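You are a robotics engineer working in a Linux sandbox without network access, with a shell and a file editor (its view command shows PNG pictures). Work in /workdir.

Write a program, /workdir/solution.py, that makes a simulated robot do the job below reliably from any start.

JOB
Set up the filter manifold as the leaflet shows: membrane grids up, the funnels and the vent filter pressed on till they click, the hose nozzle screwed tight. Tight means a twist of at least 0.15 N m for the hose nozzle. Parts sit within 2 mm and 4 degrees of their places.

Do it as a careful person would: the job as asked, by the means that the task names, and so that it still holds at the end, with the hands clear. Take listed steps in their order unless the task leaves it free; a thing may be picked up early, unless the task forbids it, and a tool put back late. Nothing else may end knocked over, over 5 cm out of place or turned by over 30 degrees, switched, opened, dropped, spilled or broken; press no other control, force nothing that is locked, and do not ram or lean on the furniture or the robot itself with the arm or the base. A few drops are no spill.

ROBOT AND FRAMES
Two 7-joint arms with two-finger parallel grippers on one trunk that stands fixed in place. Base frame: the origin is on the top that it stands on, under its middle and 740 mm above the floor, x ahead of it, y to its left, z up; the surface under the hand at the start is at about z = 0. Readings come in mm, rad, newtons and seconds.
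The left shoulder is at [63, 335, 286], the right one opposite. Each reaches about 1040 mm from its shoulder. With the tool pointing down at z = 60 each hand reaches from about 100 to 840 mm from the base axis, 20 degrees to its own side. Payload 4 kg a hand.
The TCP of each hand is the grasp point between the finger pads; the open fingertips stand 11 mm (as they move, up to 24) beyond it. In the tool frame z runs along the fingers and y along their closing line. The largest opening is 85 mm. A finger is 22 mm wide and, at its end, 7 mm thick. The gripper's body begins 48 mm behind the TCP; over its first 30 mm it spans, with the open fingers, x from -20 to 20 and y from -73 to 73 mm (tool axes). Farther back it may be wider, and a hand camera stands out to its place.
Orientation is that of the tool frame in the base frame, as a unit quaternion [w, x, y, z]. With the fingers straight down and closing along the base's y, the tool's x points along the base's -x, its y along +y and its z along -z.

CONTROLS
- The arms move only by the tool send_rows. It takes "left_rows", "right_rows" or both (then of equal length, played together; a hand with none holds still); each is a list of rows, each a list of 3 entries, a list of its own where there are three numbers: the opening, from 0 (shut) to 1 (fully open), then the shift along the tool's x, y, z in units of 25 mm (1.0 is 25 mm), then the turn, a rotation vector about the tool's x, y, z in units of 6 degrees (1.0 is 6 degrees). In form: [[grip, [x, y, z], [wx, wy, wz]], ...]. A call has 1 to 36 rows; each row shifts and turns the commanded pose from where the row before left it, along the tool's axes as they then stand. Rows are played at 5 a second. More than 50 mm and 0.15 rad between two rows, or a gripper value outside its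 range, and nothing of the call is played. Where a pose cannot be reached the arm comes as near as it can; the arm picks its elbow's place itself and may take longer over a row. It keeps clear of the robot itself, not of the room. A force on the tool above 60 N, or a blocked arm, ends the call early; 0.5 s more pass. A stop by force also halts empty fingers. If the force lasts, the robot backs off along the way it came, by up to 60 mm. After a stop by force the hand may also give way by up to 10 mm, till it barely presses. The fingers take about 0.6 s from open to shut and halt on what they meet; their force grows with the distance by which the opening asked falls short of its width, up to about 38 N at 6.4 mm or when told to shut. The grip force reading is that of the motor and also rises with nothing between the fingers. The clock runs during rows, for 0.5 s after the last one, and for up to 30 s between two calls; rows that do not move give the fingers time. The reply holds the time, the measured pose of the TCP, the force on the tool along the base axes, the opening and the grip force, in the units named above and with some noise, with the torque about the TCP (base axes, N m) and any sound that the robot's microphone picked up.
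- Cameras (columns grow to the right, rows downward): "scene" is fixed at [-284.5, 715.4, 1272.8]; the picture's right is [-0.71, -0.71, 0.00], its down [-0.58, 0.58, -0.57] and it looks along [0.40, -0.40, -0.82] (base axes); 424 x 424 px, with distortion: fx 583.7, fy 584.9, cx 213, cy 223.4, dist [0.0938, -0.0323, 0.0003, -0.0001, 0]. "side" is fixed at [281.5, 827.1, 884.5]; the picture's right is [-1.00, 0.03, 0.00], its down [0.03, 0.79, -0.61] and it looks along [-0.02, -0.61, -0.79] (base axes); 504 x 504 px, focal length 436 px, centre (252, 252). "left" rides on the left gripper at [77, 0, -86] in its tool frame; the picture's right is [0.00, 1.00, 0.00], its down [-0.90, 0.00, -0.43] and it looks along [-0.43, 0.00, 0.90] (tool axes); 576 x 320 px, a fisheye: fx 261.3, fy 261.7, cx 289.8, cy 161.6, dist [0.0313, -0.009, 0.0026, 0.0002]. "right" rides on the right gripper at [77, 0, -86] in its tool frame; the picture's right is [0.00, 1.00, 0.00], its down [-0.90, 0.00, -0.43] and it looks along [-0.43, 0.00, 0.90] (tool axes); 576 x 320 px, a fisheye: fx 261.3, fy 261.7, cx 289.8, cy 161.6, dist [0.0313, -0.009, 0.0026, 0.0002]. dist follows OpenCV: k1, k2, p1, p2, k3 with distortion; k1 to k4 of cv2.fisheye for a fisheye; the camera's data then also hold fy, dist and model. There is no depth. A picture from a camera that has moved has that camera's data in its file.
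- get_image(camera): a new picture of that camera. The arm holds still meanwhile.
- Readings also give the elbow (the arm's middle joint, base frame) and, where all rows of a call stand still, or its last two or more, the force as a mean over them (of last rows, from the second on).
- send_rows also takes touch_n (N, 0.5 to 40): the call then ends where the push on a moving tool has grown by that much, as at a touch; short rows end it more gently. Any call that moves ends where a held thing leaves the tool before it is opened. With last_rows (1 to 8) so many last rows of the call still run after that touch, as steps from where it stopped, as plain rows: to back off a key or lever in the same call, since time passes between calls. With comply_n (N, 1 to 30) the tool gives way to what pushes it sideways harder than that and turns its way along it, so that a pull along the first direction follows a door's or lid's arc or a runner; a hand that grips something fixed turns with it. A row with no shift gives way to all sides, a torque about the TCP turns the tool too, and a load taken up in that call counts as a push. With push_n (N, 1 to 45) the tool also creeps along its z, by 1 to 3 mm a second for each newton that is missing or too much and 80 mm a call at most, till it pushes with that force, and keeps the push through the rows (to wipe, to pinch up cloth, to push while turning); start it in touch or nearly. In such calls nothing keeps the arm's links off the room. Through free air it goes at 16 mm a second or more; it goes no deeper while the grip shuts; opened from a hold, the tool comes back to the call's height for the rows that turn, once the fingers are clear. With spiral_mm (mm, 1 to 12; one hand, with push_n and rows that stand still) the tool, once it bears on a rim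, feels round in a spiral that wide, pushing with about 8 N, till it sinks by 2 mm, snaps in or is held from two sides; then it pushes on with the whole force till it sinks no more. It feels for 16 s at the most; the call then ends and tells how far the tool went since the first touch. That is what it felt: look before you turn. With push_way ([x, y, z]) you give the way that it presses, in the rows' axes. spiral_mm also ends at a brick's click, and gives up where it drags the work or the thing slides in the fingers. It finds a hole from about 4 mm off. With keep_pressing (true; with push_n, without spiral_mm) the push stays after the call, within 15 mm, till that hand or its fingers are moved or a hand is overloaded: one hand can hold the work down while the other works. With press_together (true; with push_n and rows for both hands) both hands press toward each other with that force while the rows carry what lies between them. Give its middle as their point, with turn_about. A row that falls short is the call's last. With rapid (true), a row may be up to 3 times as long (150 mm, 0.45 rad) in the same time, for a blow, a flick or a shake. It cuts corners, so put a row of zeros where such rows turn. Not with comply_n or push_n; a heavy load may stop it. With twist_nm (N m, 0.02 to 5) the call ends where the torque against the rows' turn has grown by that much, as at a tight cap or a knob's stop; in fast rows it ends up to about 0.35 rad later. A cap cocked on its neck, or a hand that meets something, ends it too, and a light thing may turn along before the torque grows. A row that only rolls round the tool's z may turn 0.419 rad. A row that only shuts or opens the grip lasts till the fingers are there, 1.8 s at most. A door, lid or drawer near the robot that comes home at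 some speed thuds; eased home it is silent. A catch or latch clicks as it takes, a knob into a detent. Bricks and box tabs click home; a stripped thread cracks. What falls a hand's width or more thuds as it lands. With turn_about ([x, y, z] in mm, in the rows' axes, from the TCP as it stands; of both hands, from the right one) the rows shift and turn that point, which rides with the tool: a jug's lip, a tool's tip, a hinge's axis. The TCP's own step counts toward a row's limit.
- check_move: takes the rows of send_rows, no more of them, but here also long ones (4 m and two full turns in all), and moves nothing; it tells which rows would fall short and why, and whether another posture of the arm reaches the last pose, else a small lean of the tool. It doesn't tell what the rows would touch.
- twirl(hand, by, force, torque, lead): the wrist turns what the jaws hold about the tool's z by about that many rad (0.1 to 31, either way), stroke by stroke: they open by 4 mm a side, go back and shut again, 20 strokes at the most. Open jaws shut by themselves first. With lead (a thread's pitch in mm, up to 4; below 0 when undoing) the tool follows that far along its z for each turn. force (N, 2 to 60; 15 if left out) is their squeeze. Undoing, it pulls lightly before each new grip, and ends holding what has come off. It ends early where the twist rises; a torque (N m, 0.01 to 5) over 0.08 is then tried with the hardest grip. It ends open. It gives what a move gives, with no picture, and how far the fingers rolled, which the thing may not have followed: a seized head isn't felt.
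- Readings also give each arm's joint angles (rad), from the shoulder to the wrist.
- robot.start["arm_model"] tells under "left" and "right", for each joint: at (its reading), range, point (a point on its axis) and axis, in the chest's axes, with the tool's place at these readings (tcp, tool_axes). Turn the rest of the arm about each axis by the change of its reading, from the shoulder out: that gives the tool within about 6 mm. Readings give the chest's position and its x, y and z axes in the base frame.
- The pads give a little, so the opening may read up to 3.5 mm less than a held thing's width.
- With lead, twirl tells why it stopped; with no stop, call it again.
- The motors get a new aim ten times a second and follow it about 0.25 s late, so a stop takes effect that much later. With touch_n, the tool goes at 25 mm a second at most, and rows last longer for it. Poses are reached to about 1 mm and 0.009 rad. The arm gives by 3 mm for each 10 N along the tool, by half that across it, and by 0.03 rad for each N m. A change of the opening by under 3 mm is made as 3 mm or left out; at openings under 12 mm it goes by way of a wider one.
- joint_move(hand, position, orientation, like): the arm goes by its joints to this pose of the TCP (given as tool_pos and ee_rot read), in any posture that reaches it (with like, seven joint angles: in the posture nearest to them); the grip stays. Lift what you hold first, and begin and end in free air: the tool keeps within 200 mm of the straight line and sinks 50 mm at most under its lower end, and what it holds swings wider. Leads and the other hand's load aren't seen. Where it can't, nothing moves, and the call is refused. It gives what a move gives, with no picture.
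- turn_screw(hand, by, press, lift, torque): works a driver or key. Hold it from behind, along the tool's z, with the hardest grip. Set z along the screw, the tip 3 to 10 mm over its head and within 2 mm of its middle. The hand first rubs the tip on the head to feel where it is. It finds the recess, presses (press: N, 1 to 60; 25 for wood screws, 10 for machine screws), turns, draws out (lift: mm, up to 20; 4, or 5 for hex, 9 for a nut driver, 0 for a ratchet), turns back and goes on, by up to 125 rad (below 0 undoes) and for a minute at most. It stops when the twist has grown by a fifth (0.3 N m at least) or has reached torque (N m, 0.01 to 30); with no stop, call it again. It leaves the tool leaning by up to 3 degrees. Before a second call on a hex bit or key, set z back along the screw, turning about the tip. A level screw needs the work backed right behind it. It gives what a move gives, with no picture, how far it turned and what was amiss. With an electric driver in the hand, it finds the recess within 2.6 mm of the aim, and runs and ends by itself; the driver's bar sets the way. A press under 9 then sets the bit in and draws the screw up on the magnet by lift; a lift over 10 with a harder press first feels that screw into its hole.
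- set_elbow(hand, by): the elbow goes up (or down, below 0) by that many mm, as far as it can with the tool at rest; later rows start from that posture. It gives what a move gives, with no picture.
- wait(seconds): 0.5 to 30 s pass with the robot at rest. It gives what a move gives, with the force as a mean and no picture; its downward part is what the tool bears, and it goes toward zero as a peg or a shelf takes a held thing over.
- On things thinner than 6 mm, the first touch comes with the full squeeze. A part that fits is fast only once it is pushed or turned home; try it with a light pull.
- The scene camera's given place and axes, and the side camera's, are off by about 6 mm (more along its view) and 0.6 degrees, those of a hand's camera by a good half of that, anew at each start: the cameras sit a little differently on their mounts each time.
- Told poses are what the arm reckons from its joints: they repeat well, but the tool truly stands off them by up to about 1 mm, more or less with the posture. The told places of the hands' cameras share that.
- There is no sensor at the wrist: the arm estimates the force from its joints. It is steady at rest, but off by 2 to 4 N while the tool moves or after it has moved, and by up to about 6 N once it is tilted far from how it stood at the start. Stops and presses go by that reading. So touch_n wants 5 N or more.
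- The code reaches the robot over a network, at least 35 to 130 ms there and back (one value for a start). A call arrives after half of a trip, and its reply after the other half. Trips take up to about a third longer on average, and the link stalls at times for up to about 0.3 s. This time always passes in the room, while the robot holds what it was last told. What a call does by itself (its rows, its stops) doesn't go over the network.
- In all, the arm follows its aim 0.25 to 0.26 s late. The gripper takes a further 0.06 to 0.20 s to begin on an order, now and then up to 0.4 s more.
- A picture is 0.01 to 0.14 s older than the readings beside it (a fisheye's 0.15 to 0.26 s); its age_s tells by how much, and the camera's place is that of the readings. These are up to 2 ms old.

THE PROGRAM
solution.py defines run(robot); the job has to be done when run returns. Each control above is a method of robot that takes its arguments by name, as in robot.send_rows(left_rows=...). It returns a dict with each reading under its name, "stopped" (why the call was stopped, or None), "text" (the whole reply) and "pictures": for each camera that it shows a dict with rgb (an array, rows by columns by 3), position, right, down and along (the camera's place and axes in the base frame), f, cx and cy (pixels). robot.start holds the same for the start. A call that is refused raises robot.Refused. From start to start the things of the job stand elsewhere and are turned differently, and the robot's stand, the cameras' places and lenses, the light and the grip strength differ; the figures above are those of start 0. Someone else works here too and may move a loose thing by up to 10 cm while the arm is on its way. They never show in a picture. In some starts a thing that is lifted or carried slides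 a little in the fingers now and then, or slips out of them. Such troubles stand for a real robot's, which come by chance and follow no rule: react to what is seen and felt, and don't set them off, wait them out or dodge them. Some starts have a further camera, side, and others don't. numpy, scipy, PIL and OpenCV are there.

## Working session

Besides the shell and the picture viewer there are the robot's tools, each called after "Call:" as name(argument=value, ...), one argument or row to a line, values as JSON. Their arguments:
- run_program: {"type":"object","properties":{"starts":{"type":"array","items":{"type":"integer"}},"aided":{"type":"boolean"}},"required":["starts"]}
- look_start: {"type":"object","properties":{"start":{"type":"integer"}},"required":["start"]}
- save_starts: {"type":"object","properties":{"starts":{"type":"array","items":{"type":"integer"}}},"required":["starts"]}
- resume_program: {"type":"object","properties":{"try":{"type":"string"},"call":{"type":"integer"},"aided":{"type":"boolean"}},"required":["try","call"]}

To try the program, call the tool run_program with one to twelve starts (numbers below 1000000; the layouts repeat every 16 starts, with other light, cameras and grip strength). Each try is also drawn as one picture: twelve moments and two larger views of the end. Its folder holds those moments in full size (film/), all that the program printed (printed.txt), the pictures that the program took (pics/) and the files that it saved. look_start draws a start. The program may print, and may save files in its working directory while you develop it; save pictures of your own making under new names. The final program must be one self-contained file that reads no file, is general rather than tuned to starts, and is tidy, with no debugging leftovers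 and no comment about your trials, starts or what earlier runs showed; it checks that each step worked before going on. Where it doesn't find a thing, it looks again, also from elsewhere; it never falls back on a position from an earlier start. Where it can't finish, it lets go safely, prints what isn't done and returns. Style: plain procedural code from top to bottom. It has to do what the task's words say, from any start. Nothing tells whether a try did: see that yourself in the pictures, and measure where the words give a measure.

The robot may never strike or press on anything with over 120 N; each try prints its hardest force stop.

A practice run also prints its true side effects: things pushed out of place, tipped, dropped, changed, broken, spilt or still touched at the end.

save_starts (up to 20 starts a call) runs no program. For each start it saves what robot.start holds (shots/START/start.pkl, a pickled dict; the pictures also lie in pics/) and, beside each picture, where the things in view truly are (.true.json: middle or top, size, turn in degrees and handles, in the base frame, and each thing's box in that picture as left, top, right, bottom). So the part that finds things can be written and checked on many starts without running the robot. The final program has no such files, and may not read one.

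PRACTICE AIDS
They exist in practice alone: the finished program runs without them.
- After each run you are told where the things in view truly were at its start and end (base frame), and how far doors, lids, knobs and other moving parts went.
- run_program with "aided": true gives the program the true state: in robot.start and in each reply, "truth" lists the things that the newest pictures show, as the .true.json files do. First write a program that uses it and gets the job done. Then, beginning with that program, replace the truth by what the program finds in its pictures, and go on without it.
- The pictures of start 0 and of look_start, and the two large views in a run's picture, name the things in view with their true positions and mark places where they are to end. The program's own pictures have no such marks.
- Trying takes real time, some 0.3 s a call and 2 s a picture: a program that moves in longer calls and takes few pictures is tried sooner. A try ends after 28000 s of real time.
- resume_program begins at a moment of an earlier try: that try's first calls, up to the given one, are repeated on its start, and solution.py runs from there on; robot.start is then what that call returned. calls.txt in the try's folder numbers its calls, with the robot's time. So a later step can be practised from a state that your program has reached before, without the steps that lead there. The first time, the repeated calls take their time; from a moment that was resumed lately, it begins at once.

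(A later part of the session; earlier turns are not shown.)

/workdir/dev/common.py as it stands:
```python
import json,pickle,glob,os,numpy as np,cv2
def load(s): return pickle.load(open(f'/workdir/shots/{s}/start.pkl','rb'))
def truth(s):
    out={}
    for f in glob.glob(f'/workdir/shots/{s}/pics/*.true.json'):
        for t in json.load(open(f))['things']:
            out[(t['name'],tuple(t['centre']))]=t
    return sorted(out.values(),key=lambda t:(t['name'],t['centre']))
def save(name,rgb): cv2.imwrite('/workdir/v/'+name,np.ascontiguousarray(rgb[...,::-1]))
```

View /workdir/v/a.png

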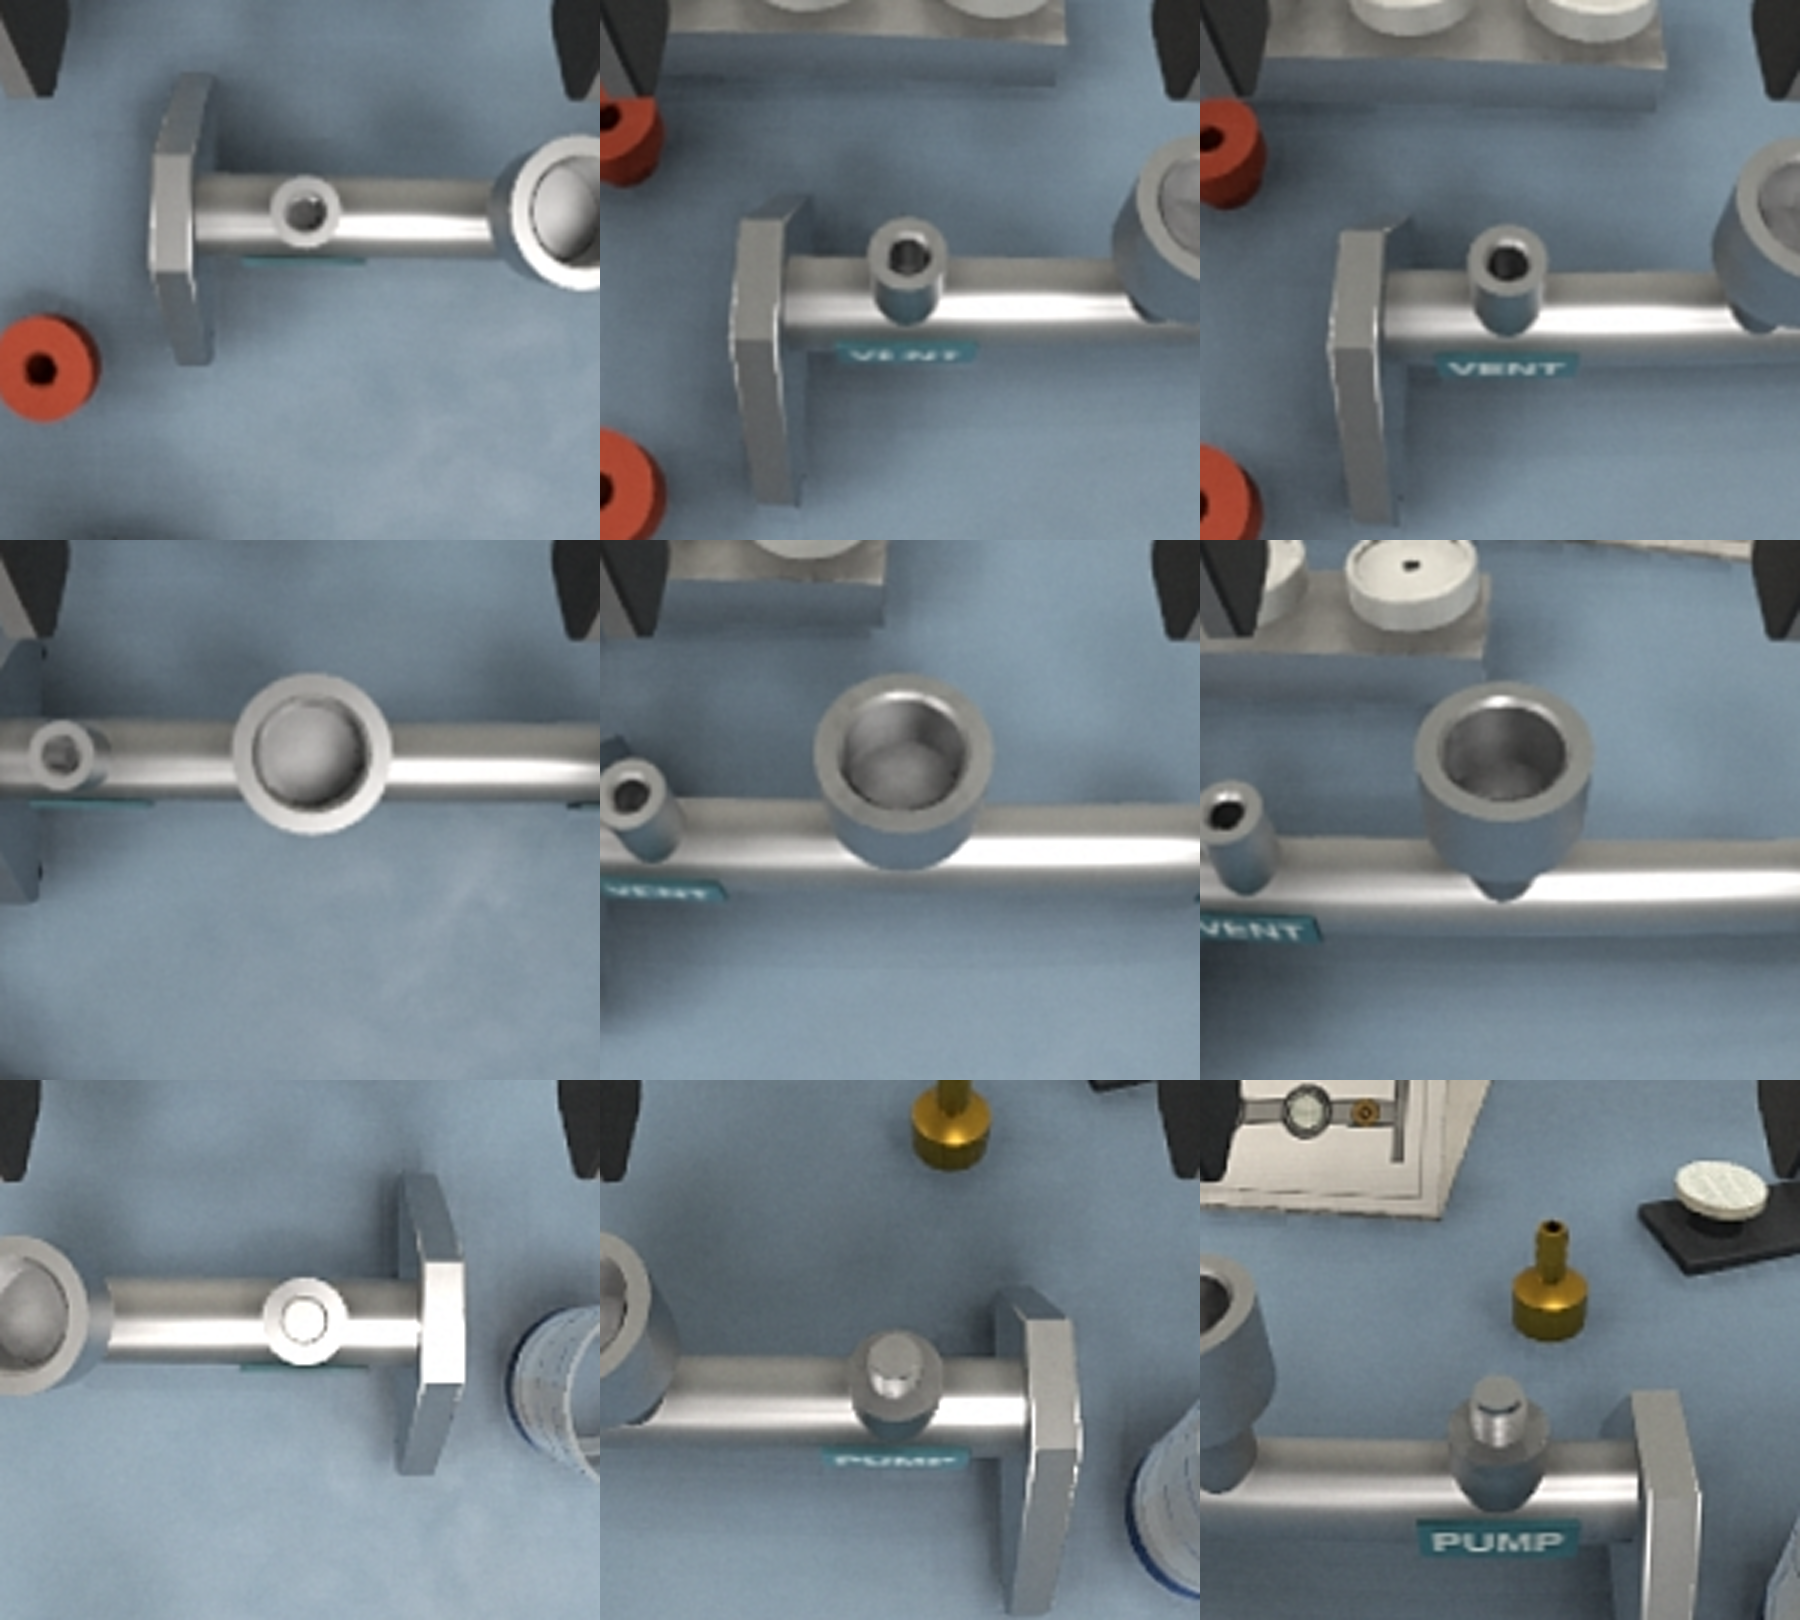

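View /workdir/v/b.png

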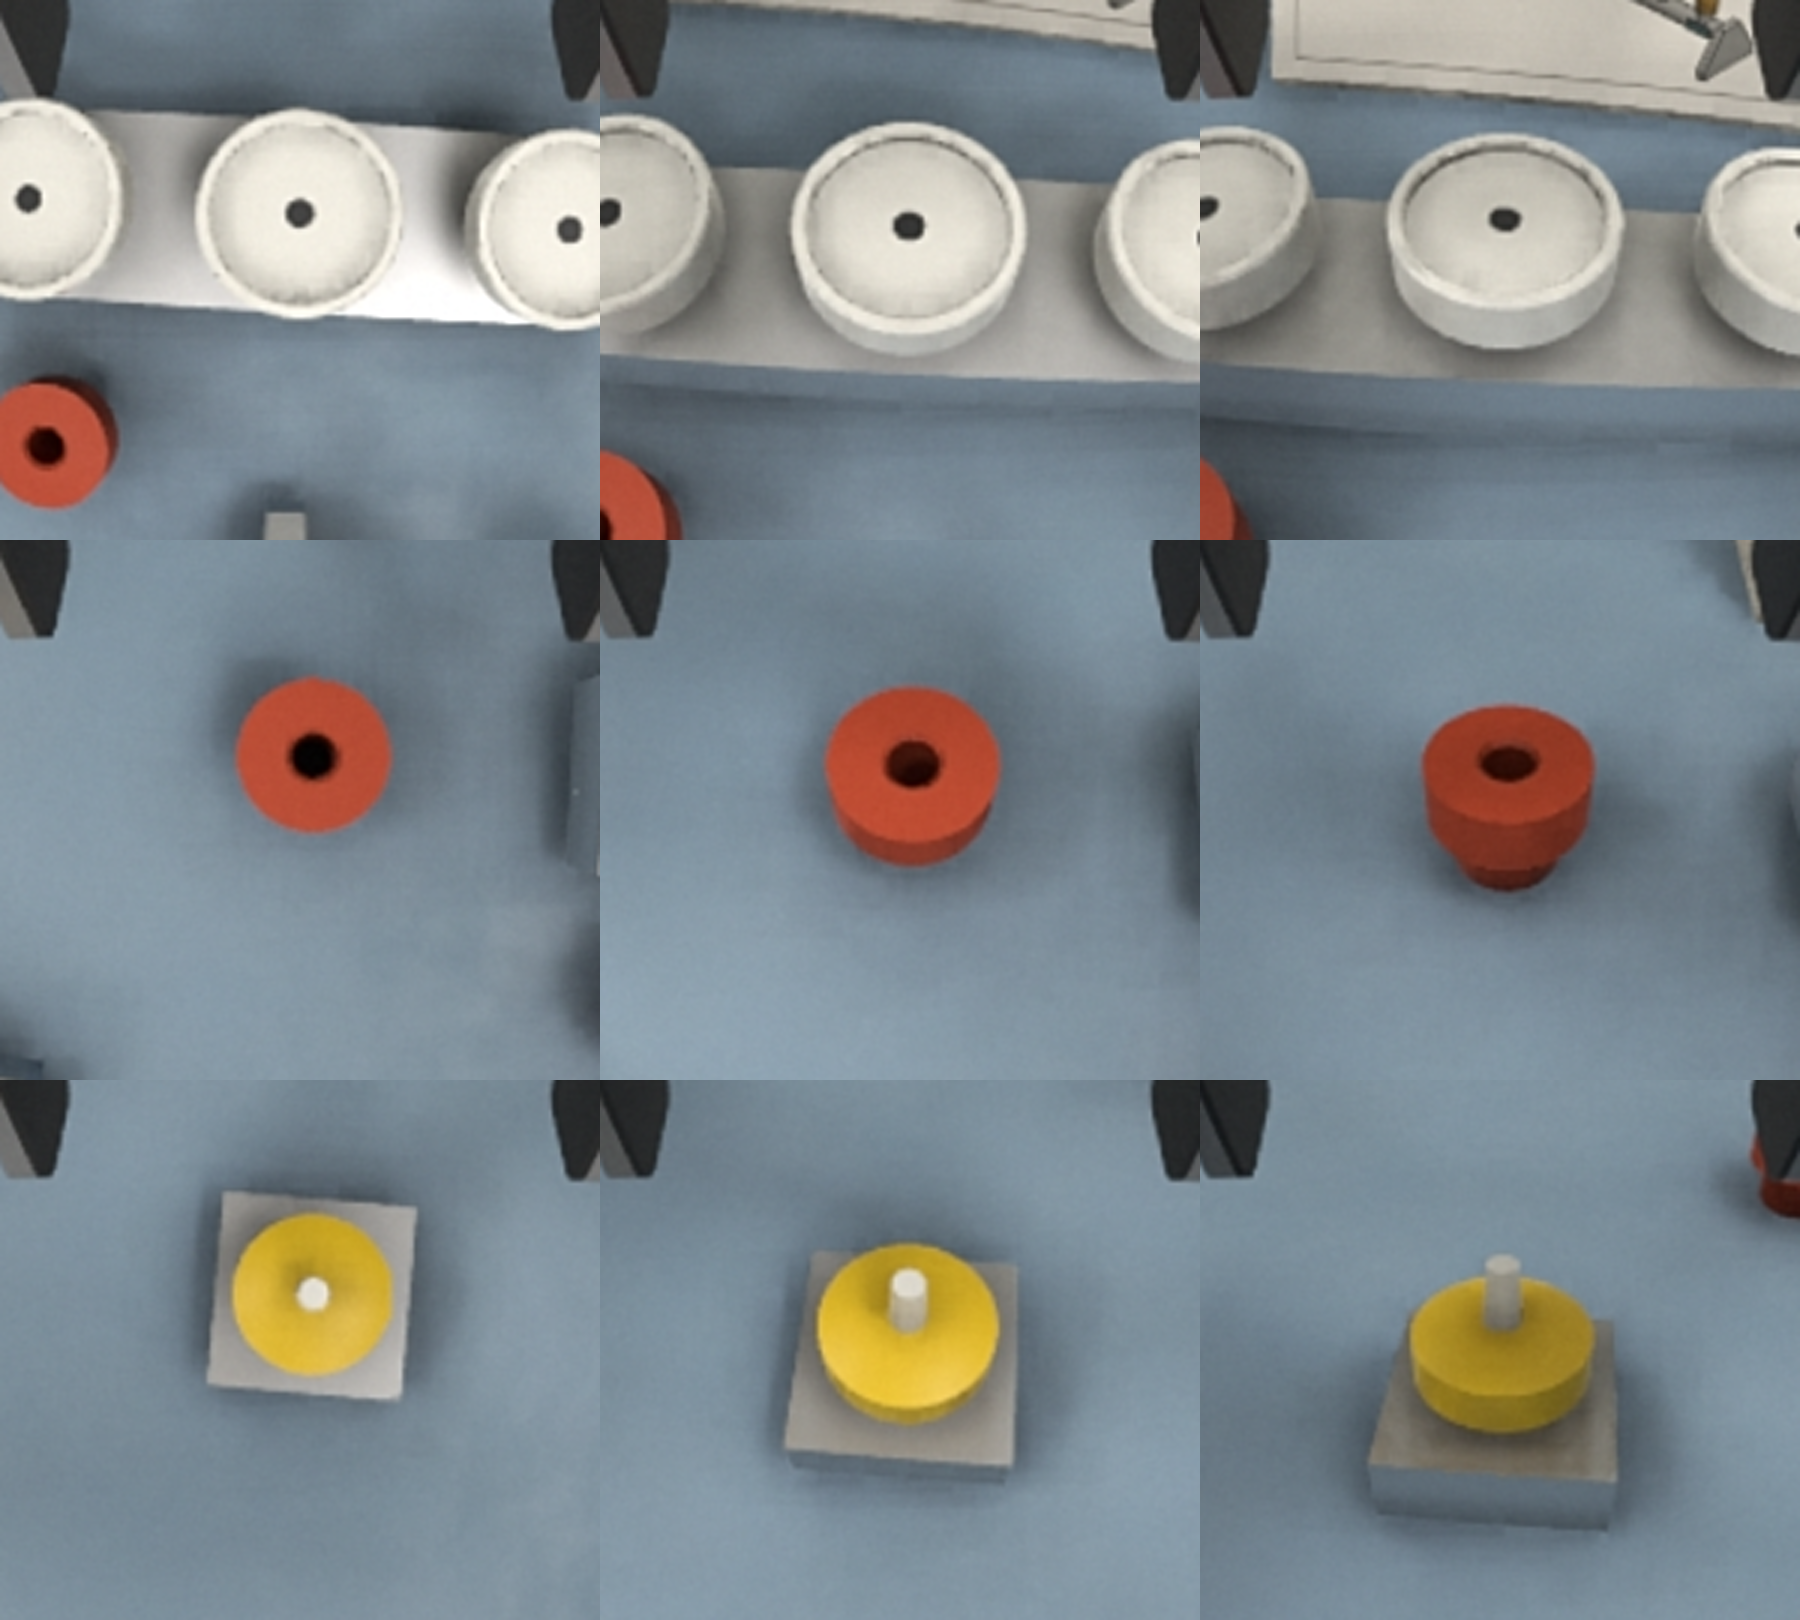

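View /workdir/v/c.png

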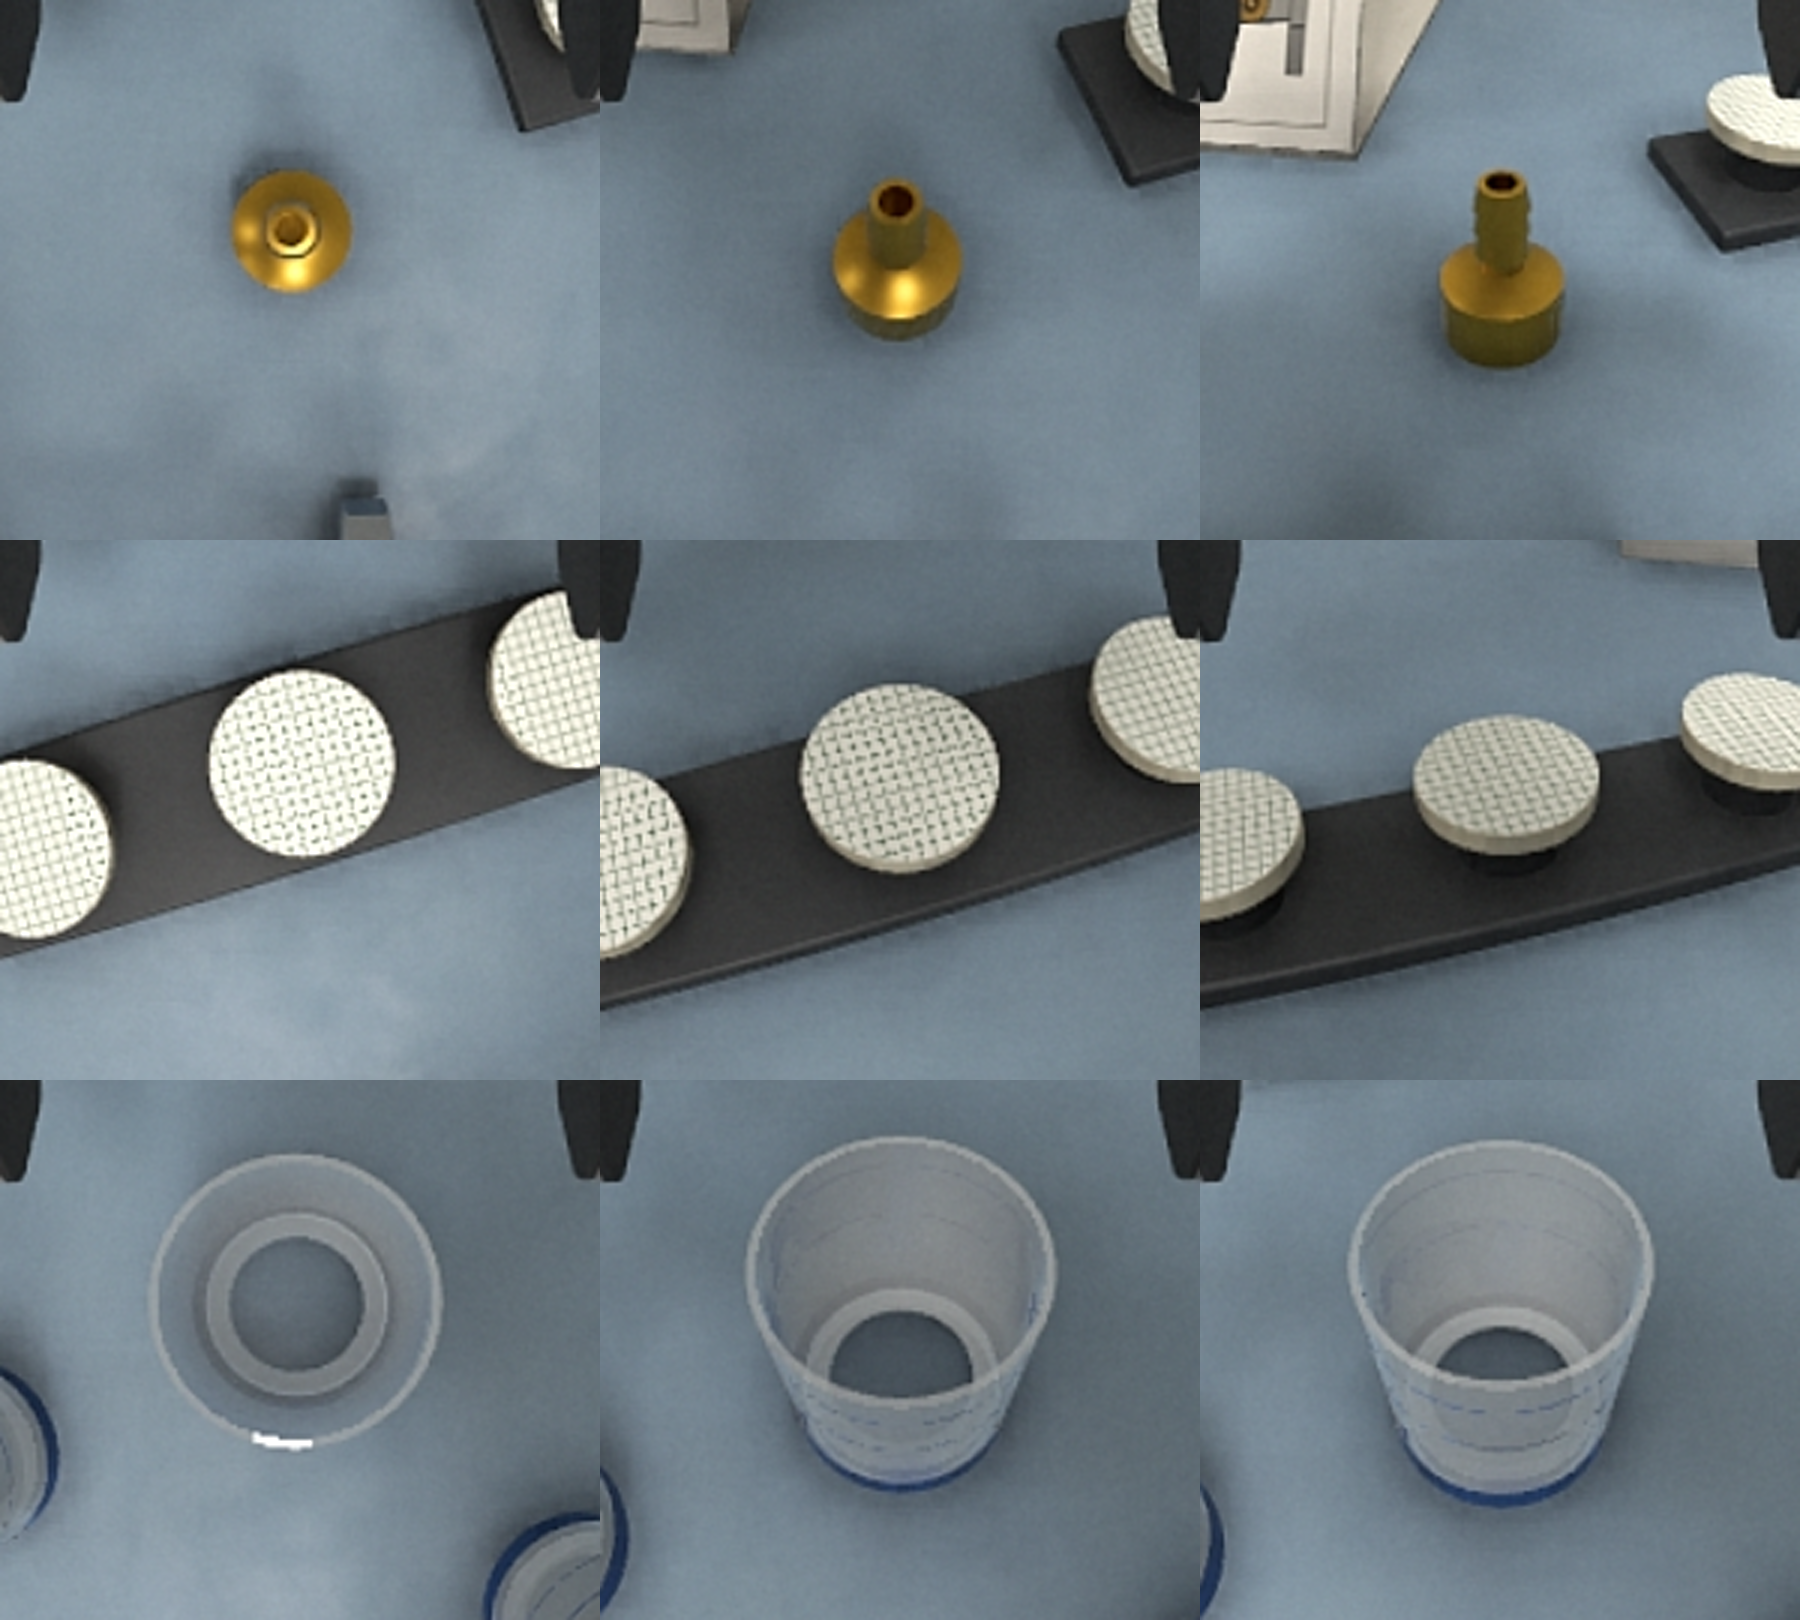

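```bash
cd /workdir/dev; cat > cam0.py <<'E'
from common import *
from scipy.spatial.transform import Rotation as Rot
from scipy.ndimage import map_coordinates, gaussian_filter
from scipy.optimize import least_squares
def camRT(p,cal=None):
    R=np.array([p['right'],p['down'],p['along']],float).T
    R=Rot.from_matrix(R).as_matrix(); t=np.array(p['position'],float)
    if cal is not None:
        t=t+R@cal[:3]; R=R@Rot.from_rotvec(np.radians(cal[3:6])).as_matrix()
    return R,t
def proj(p,P,cal=None):
    R,t=camRT(p,cal); q=(P-t)@R
    r=np.hypot(q[...,0],q[...,1])+1e-9; th=np.arctan2(r,q[...,2]); k=p['dist']; t2=th*th
    d=th*(1+t2*(k[0]+t2*(k[1]+t2*(k[2]+t2*k[3]))))/r
    return np.stack([p['f']*d*q[...,0]+p['cx'],p['fy']*d*q[...,1]+p['cy']],-1)
def circ(c,r,a): return np.stack([c[0]+r*np.cos(a),c[1]+r*np.sin(a),np.full_like(a,c[2])],-1)
def ortho(p,c,z,half,res,cal=None):
    g=np.arange(-half,half+1e-6,res); X,Y=np.meshgrid(c[0]-g,c[1]-g,indexing='ij')
    uv=proj(p,np.stack([X,Y,np.full_like(X,z)],-1),cal).astype(np.float32)
    return cv2.remap(p['rgb'],uv[...,0],uv[...,1],cv2.INTER_CUBIC)
E
cat > ba0.py <<'E'
from cam0 import *
d='/workdir/runs/003_start8/'
P={n:pickle.load(open(d+n+'.pkl','rb'))[0] for n in [f'L{i}' for i in range(18)]+[f'R{i}' for i in range(15)]}
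print({k:v for k,v in P['L0'].items() if k!='rgb'},{k:v for k,v in P['R0'].items() if k!='rgb'})
M=np.array([236,109.]);u=np.array([-np.sin(np.radians(3)),np.cos(np.radians(3))])
L=lambda *a:[f'L{i}' for i in a]; Rr=lambda *a:[f'R{i}' for i in a]
# name: xy, views, circles (r,z,arc) arc: all / near / far / near side wide
obj={'vent':(M+165*u,L(0,1,2),[(8.5,90,'all')]),
'cupL':(M+100*u,L(3,4,5),[(18,102,'all')]),
'cupM':(M,L(6,7,8),[(18,102,'all')]),
'cupR':(M-100*u,Rr(0,1,2),[(18,102,'all')]),
'stud':(M-165*u,Rr(3,4,5),[(11,80,'all')]),
'base':([361,314],L(9,10,11),[(24,51,'all')]),
'bung':([361,479],L(12,13,14),[(17,30,'all')]),
'vf':([247,576],L(15,16,17),[(19,35,'all')]),
'noz':([363,-69],Rr(6,7,8),[(14,16,'all')]),
'mem':([445,-204],Rr(9,10,11),[(20,28,'all')]),
'fun':([275,-248],Rr(12,13,14),[(28,68,'all')])}
if __name__=='__main__':
  ims=[]
  for k,(xy,vs,cs) in obj.items():
    row=[]
    for v in vs:
        im=ortho(P[v],xy,cs[0][1],32,0.32)
        cv2.circle(im,(100,100),int(cs[0][0]/0.32),(0,255,0),1)
        row.append(im)
    ims.append(np.vstack(row))
  save('a.png',np.vstack([np.hstack(ims[:6]),np.hstack(ims[5:])]))
E
python3 ba0.py
```

```text
{'position': array([225.8, 273.1, 270.8]), 'right': array([-0.0519,  0.9987, -0.0019]), 'down': array([0.9987, 0.0519, 0.004 ]), 'along': array([ 0.0041, -0.0017, -1.    ]), 'f': 261.3, 'cx': 289.8, 'cy': 161.6, 'fy': 261.7, 'dist': array([ 0.0313, -0.009 ,  0.0026,  0.0002]), 'model': 'fisheye', 'age_s': 0.191} {'position': array([239.6,   9. , 270.3]), 'right': array([-0.0514,  0.9987,  0.0023]), 'down': array([0.9987, 0.0514, 0.005 ]), 'along': array([ 0.0048,  0.0026, -1.    ]), 'f': 261.3, 'cx': 289.8, 'cy': 161.6, 'fy': 261.7, 'dist': array([ 0.0313, -0.009 ,  0.0026,  0.0002]), 'model': 'fisheye', 'age_s':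 0.183}
```

View /workdir/v/a.png

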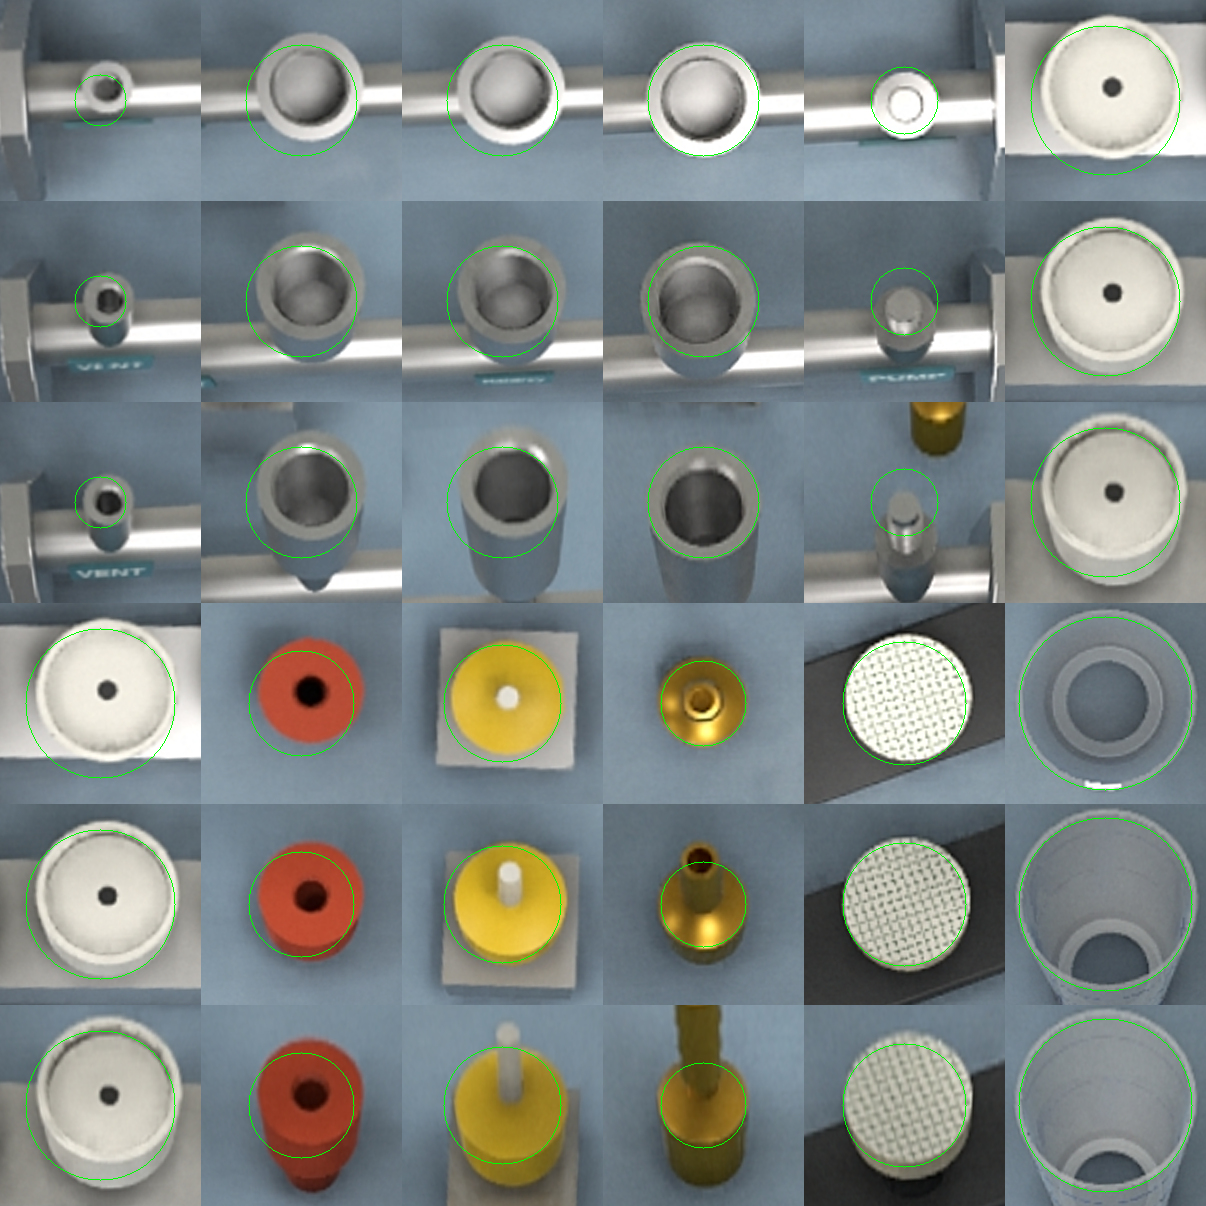

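```bash
cd /workdir/dev; cat > ba1.py <<'E'
from ba0 import *
import sys
# profile polygons and the creases to fit
prof={
'vent':([(0,70),(4,70),(4,87),(5.2,88),(8,88),(8,60),(0,60)],[4]),
'cup':([(0,85),(12,85),(12,100.5),(13.5,102),(17.5,102),(17.5,78),(0,78)],[2,3,4,5]),
'stud':([(0,80),(5,80),(5,70),(10,70),(10,55),(0,55)],[1,3]),
'base':([(0,48),(3,48),(20.5,48),(20.5,51),(23.5,51),(23.5,38),(0,38)],[1,4,5]),
'bung':([(0,5),(4.5,5),(4.5,29),(5.3,30),(17,30),(17,15),(11,15),(11,0),(0,0)],[3,4,5,7]),
'vf':([(0,50),(3.5,50),(3.5,37),(19,35),(19,24),(0,24)],[1,3,4]),
'noz':([(0,30),(3,30),(3,42),(5,42),(5.5,20),(14,16),(14,0),(0,0)],[2,3,5,6]),
'mem':([(0,28),(20,28),(20,22),(0,22)],[1,2]),
'fun':([(18.5,14),(24,14),(27,68),(28.5,68),(27.5,0),(25,0),(25,12),(18.5,12)],[0,2,3,4])}
kind=lambda k:'cup' if k.startswith('cup') else k
def visible(poly,c,pts,eye):
    m=np.zeros((500,200),np.uint8); cv2.fillPoly(m,[np.round(np.array(poly)*4).astype(np.int32)],1)
    dv=eye-pts; dv/=np.linalg.norm(dv,axis=1)[:,None]
    q=pts[:,None]+dv[:,None]*np.arange(1.2,90,.5)[None,:,None]
    r=np.hypot(q[...,0]-c[0],q[...,1]-c[1])
    return ~m[np.clip(np.round(q[...,2]*4).astype(int),0,499),np.clip(np.round(r*4).astype(int),0,199)].any(1)
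names=list(obj); X={}
cal={'L':np.zeros(6),'R':np.zeros(6)}
cal['L'][:3]=[2.5,-3,-3]
xy={k:np.array(obj[k][0],float) for k in names}
rz={(k,i):np.array(prof[k][0][i],float) for k in prof for i in prof[k][1]}
fixz={('cup',4):102,('base',4):51,('bung',4):30,('vf',1):50,('noz',3):42,('noz',6):0,('mem',1):28,('fun',3):68,('fun',4):0,('bung',7):0}
def pack(): return np.concatenate([cal['L'],cal['R']]+[xy[k] for k in names]+list(rz.values()))
def unpack(x):
    cal['L'],cal['R']=x[:6],x[6:12]; j=12
    for k in names: xy[k]=x[j:j+2]; j+=2
    for k in rz: rz[k]=x[j:j+2]; j+=2
x0=pack().copy()
IM={n:cv2.GaussianBlur(P[n]['rgb'].astype(np.float32),(0,0),0.5) for n in P}
A=np.linspace(0,2*np.pi,72,endpoint=False)
for rng in (4,3,2,1.5,1.2,1.0):
    obs=[]
    for k in names:
        kk=kind(k); poly=[rz.get((kk,i),v) for i,v in enumerate(prof[kk][0])]
        for v in obj[k][1]:
            for i in prof[kk][1]:
                if rng>2.5 and i!={'cup':4,'vent':4,'stud':3,'base':4,'bung':4,'vf':3,'noz':5,'mem':1,'fun':3}[kk]: continue
                r,z=rz[kk,i]; c=[*xy[k],z]; pts=circ(c,r,A)
                a=A[visible(prof[kk][0],c,circ([c[0],c[1],prof[kk][0][i][1]],prof[kk][0][i][0],A),camRT(P[v],cal[v[0]])[1])]
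                if len(a)<4: continue
                uv=proj(P[v],circ(c,r,a),cal[v[0]]); t=proj(P[v],circ(c,r,a+.01),cal[v[0]])-uv
                n=np.stack([t[:,1],-t[:,0]],1); n/=np.linalg.norm(n,axis=1)[:,None]
                s=np.arange(-rng-.5,rng+.51,.1); q=uv[:,None]+n[:,None]*s[None,:,None]
                val=np.stack([map_coordinates(IM[v][...,ch],[q[...,1],q[...,0]],order=3) for ch in range(3)],-1)
                g=np.linalg.norm(val[:,10:]-val[:,:-10],axis=2); j=g.argmax(1); ok=(j>0)&(j<g.shape[1]-1)&(g.max(1)>8)
                obs.append((k,kk,i,v,a[ok],n[ok],(uv+n*s[5:-5][j][:,None])[ok]))
    def res(x):
        unpack(x); out=[]
        for k,kk,i,v,a,n,m in obs:
            out.append(((proj(P[v],circ([*xy[k],rz[kk,i][1]],rz[kk,i][0],a),cal[v[0]])-m)*n).sum(1)/0.3/3)
        for k in names: out.append((xy[k]-obj[k][0])/(1.5 if k in('vent','stud') else 0.6))
        for k,z in fixz.items(): out.append([(rz[k][1]-z)/0.4])
        out.append((x-x0)/10); out.append(x[[3,4,5,9,10,11]]/0.4)
        return np.concatenate(out)
    s=least_squares(res,pack(),loss='soft_l1',f_scale=0.4); unpack(s.x)
print({k:v.round(2) for k,v in cal.items()})
for k in names: print(k,xy[k].round(2),(xy[k]-obj[k][0]).round(2),np.round((xy[k]-xy['cupM'])@u,2))
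for k in rz: print(k,rz[k].round(2))
ims=[]
for k in names:
    row=[];kk=kind(k)
    for v in obj[k][1][1:]:
        c=proj(P[v],np.array([*xy[k],np.mean([rz[kk,i][1] for i in prof[kk][1]])]),cal[v[0]]); h=64 if k=='fun' else 45
        Z=300/(2*h); T=np.array([[Z,0,150-Z*c[0]],[0,Z,150-Z*c[1]]]); im=cv2.warpAffine(P[v]['rgb'],T,(300,300),flags=cv2.INTER_CUBIC)
        for o in obs:
            if o[0]==k and o[3]==v:
                for q in proj(P[v],circ([*xy[k],rz[kk,o[2]][1]],rz[kk,o[2]][0],o[4]),cal[v[0]]): cv2.circle(im,tuple(np.round((T@[*q,1])*8).astype(int)),6,(0,255,0),-1,cv2.LINE_AA,3)
        row.append(im[::-1,::-1])
    ims.append(np.vstack(row))
ims=[ims[i] for i in (0,3,4,5,6,7,8,9,10,2)]
save('a.png',np.vstack([np.hstack(ims[:5]),np.hstack(ims[5:])]))
E
time python3 ba1.py | tail -n +2
```

```text
{'L': array([ 5.840e+00, -6.860e+00, -2.231e+01,  2.000e-02, -8.400e-01,
        1.000e-01]), 'R': array([ -1.57,   1.05, -11.6 ,   0.85,   0.66,  -0.19])}
vent [223.56 274.94] [-3.81  1.17] 166.62
cupL [228.64 208.66] [-2.13 -0.2 ] 100.17
cupM [232.74 108.57] [-3.26 -0.43] 0.0
cupR [239.91   9.6 ] [-1.32  0.46] -99.22
stud [240.79 -55.55] [-3.85  0.22] -164.32
base [358.56 314.32] [-2.44  0.32] 198.88
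bung [358.31 478.55] [-2.69 -0.45] 362.9
vf [242.63 576.28] [-4.37  0.28] 466.54
noz [361.6  -68.23] [-1.4   0.77] -183.3
mem [ 445.11 -204.79] [ 0.11 -0.79] -324.05
fun [ 275.8  -248.33] [ 0.8  -0.33] -358.66
('vent', 4) [ 7.54 85.44]
('cup', 2) [13.74 99.57]
('cup', 3) [ 14.65 101.53]
('cup', 4) [ 19.59 101.51]
('cup', 5) [19.55 77.21]
('stud', 1) [ 5.48 78.47]
('stud', 3) [11.8  66.92]
('base', 1) [ 3.49 47.02]
('base', 4) [25.97 49.36]
('base', 5) [25.3  45.37]
('bung', 3) [ 5.78 26.06]
('bung', 4) [19.12 27.28]
('bung', 5) [19.37 12.8 ]
('bung', 7) [13.07 -2.56]
('vf', 1) [ 3.56 48.05]
('vf', 3) [20.72 29.7 ]
('vf', 4) [20.5  29.51]
('noz', 2) [ 3.47 44.05]
('noz', 3) [ 5.05 43.09]
('noz', 5) [14.92 15.66]
('noz', 6) [16.1   0.09]
('mem', 1) [21.53 27.64]
('mem', 2) [22.32 22.78]
('fun', 0) [18.18 19.05]
('fun', 2) [29.06 68.42]
('fun', 3) [29.59 70.03]
('fun', 4) [29.68  0.09]
real	0m36.619s
user	0m41.480s
sys	0m0.293s
```

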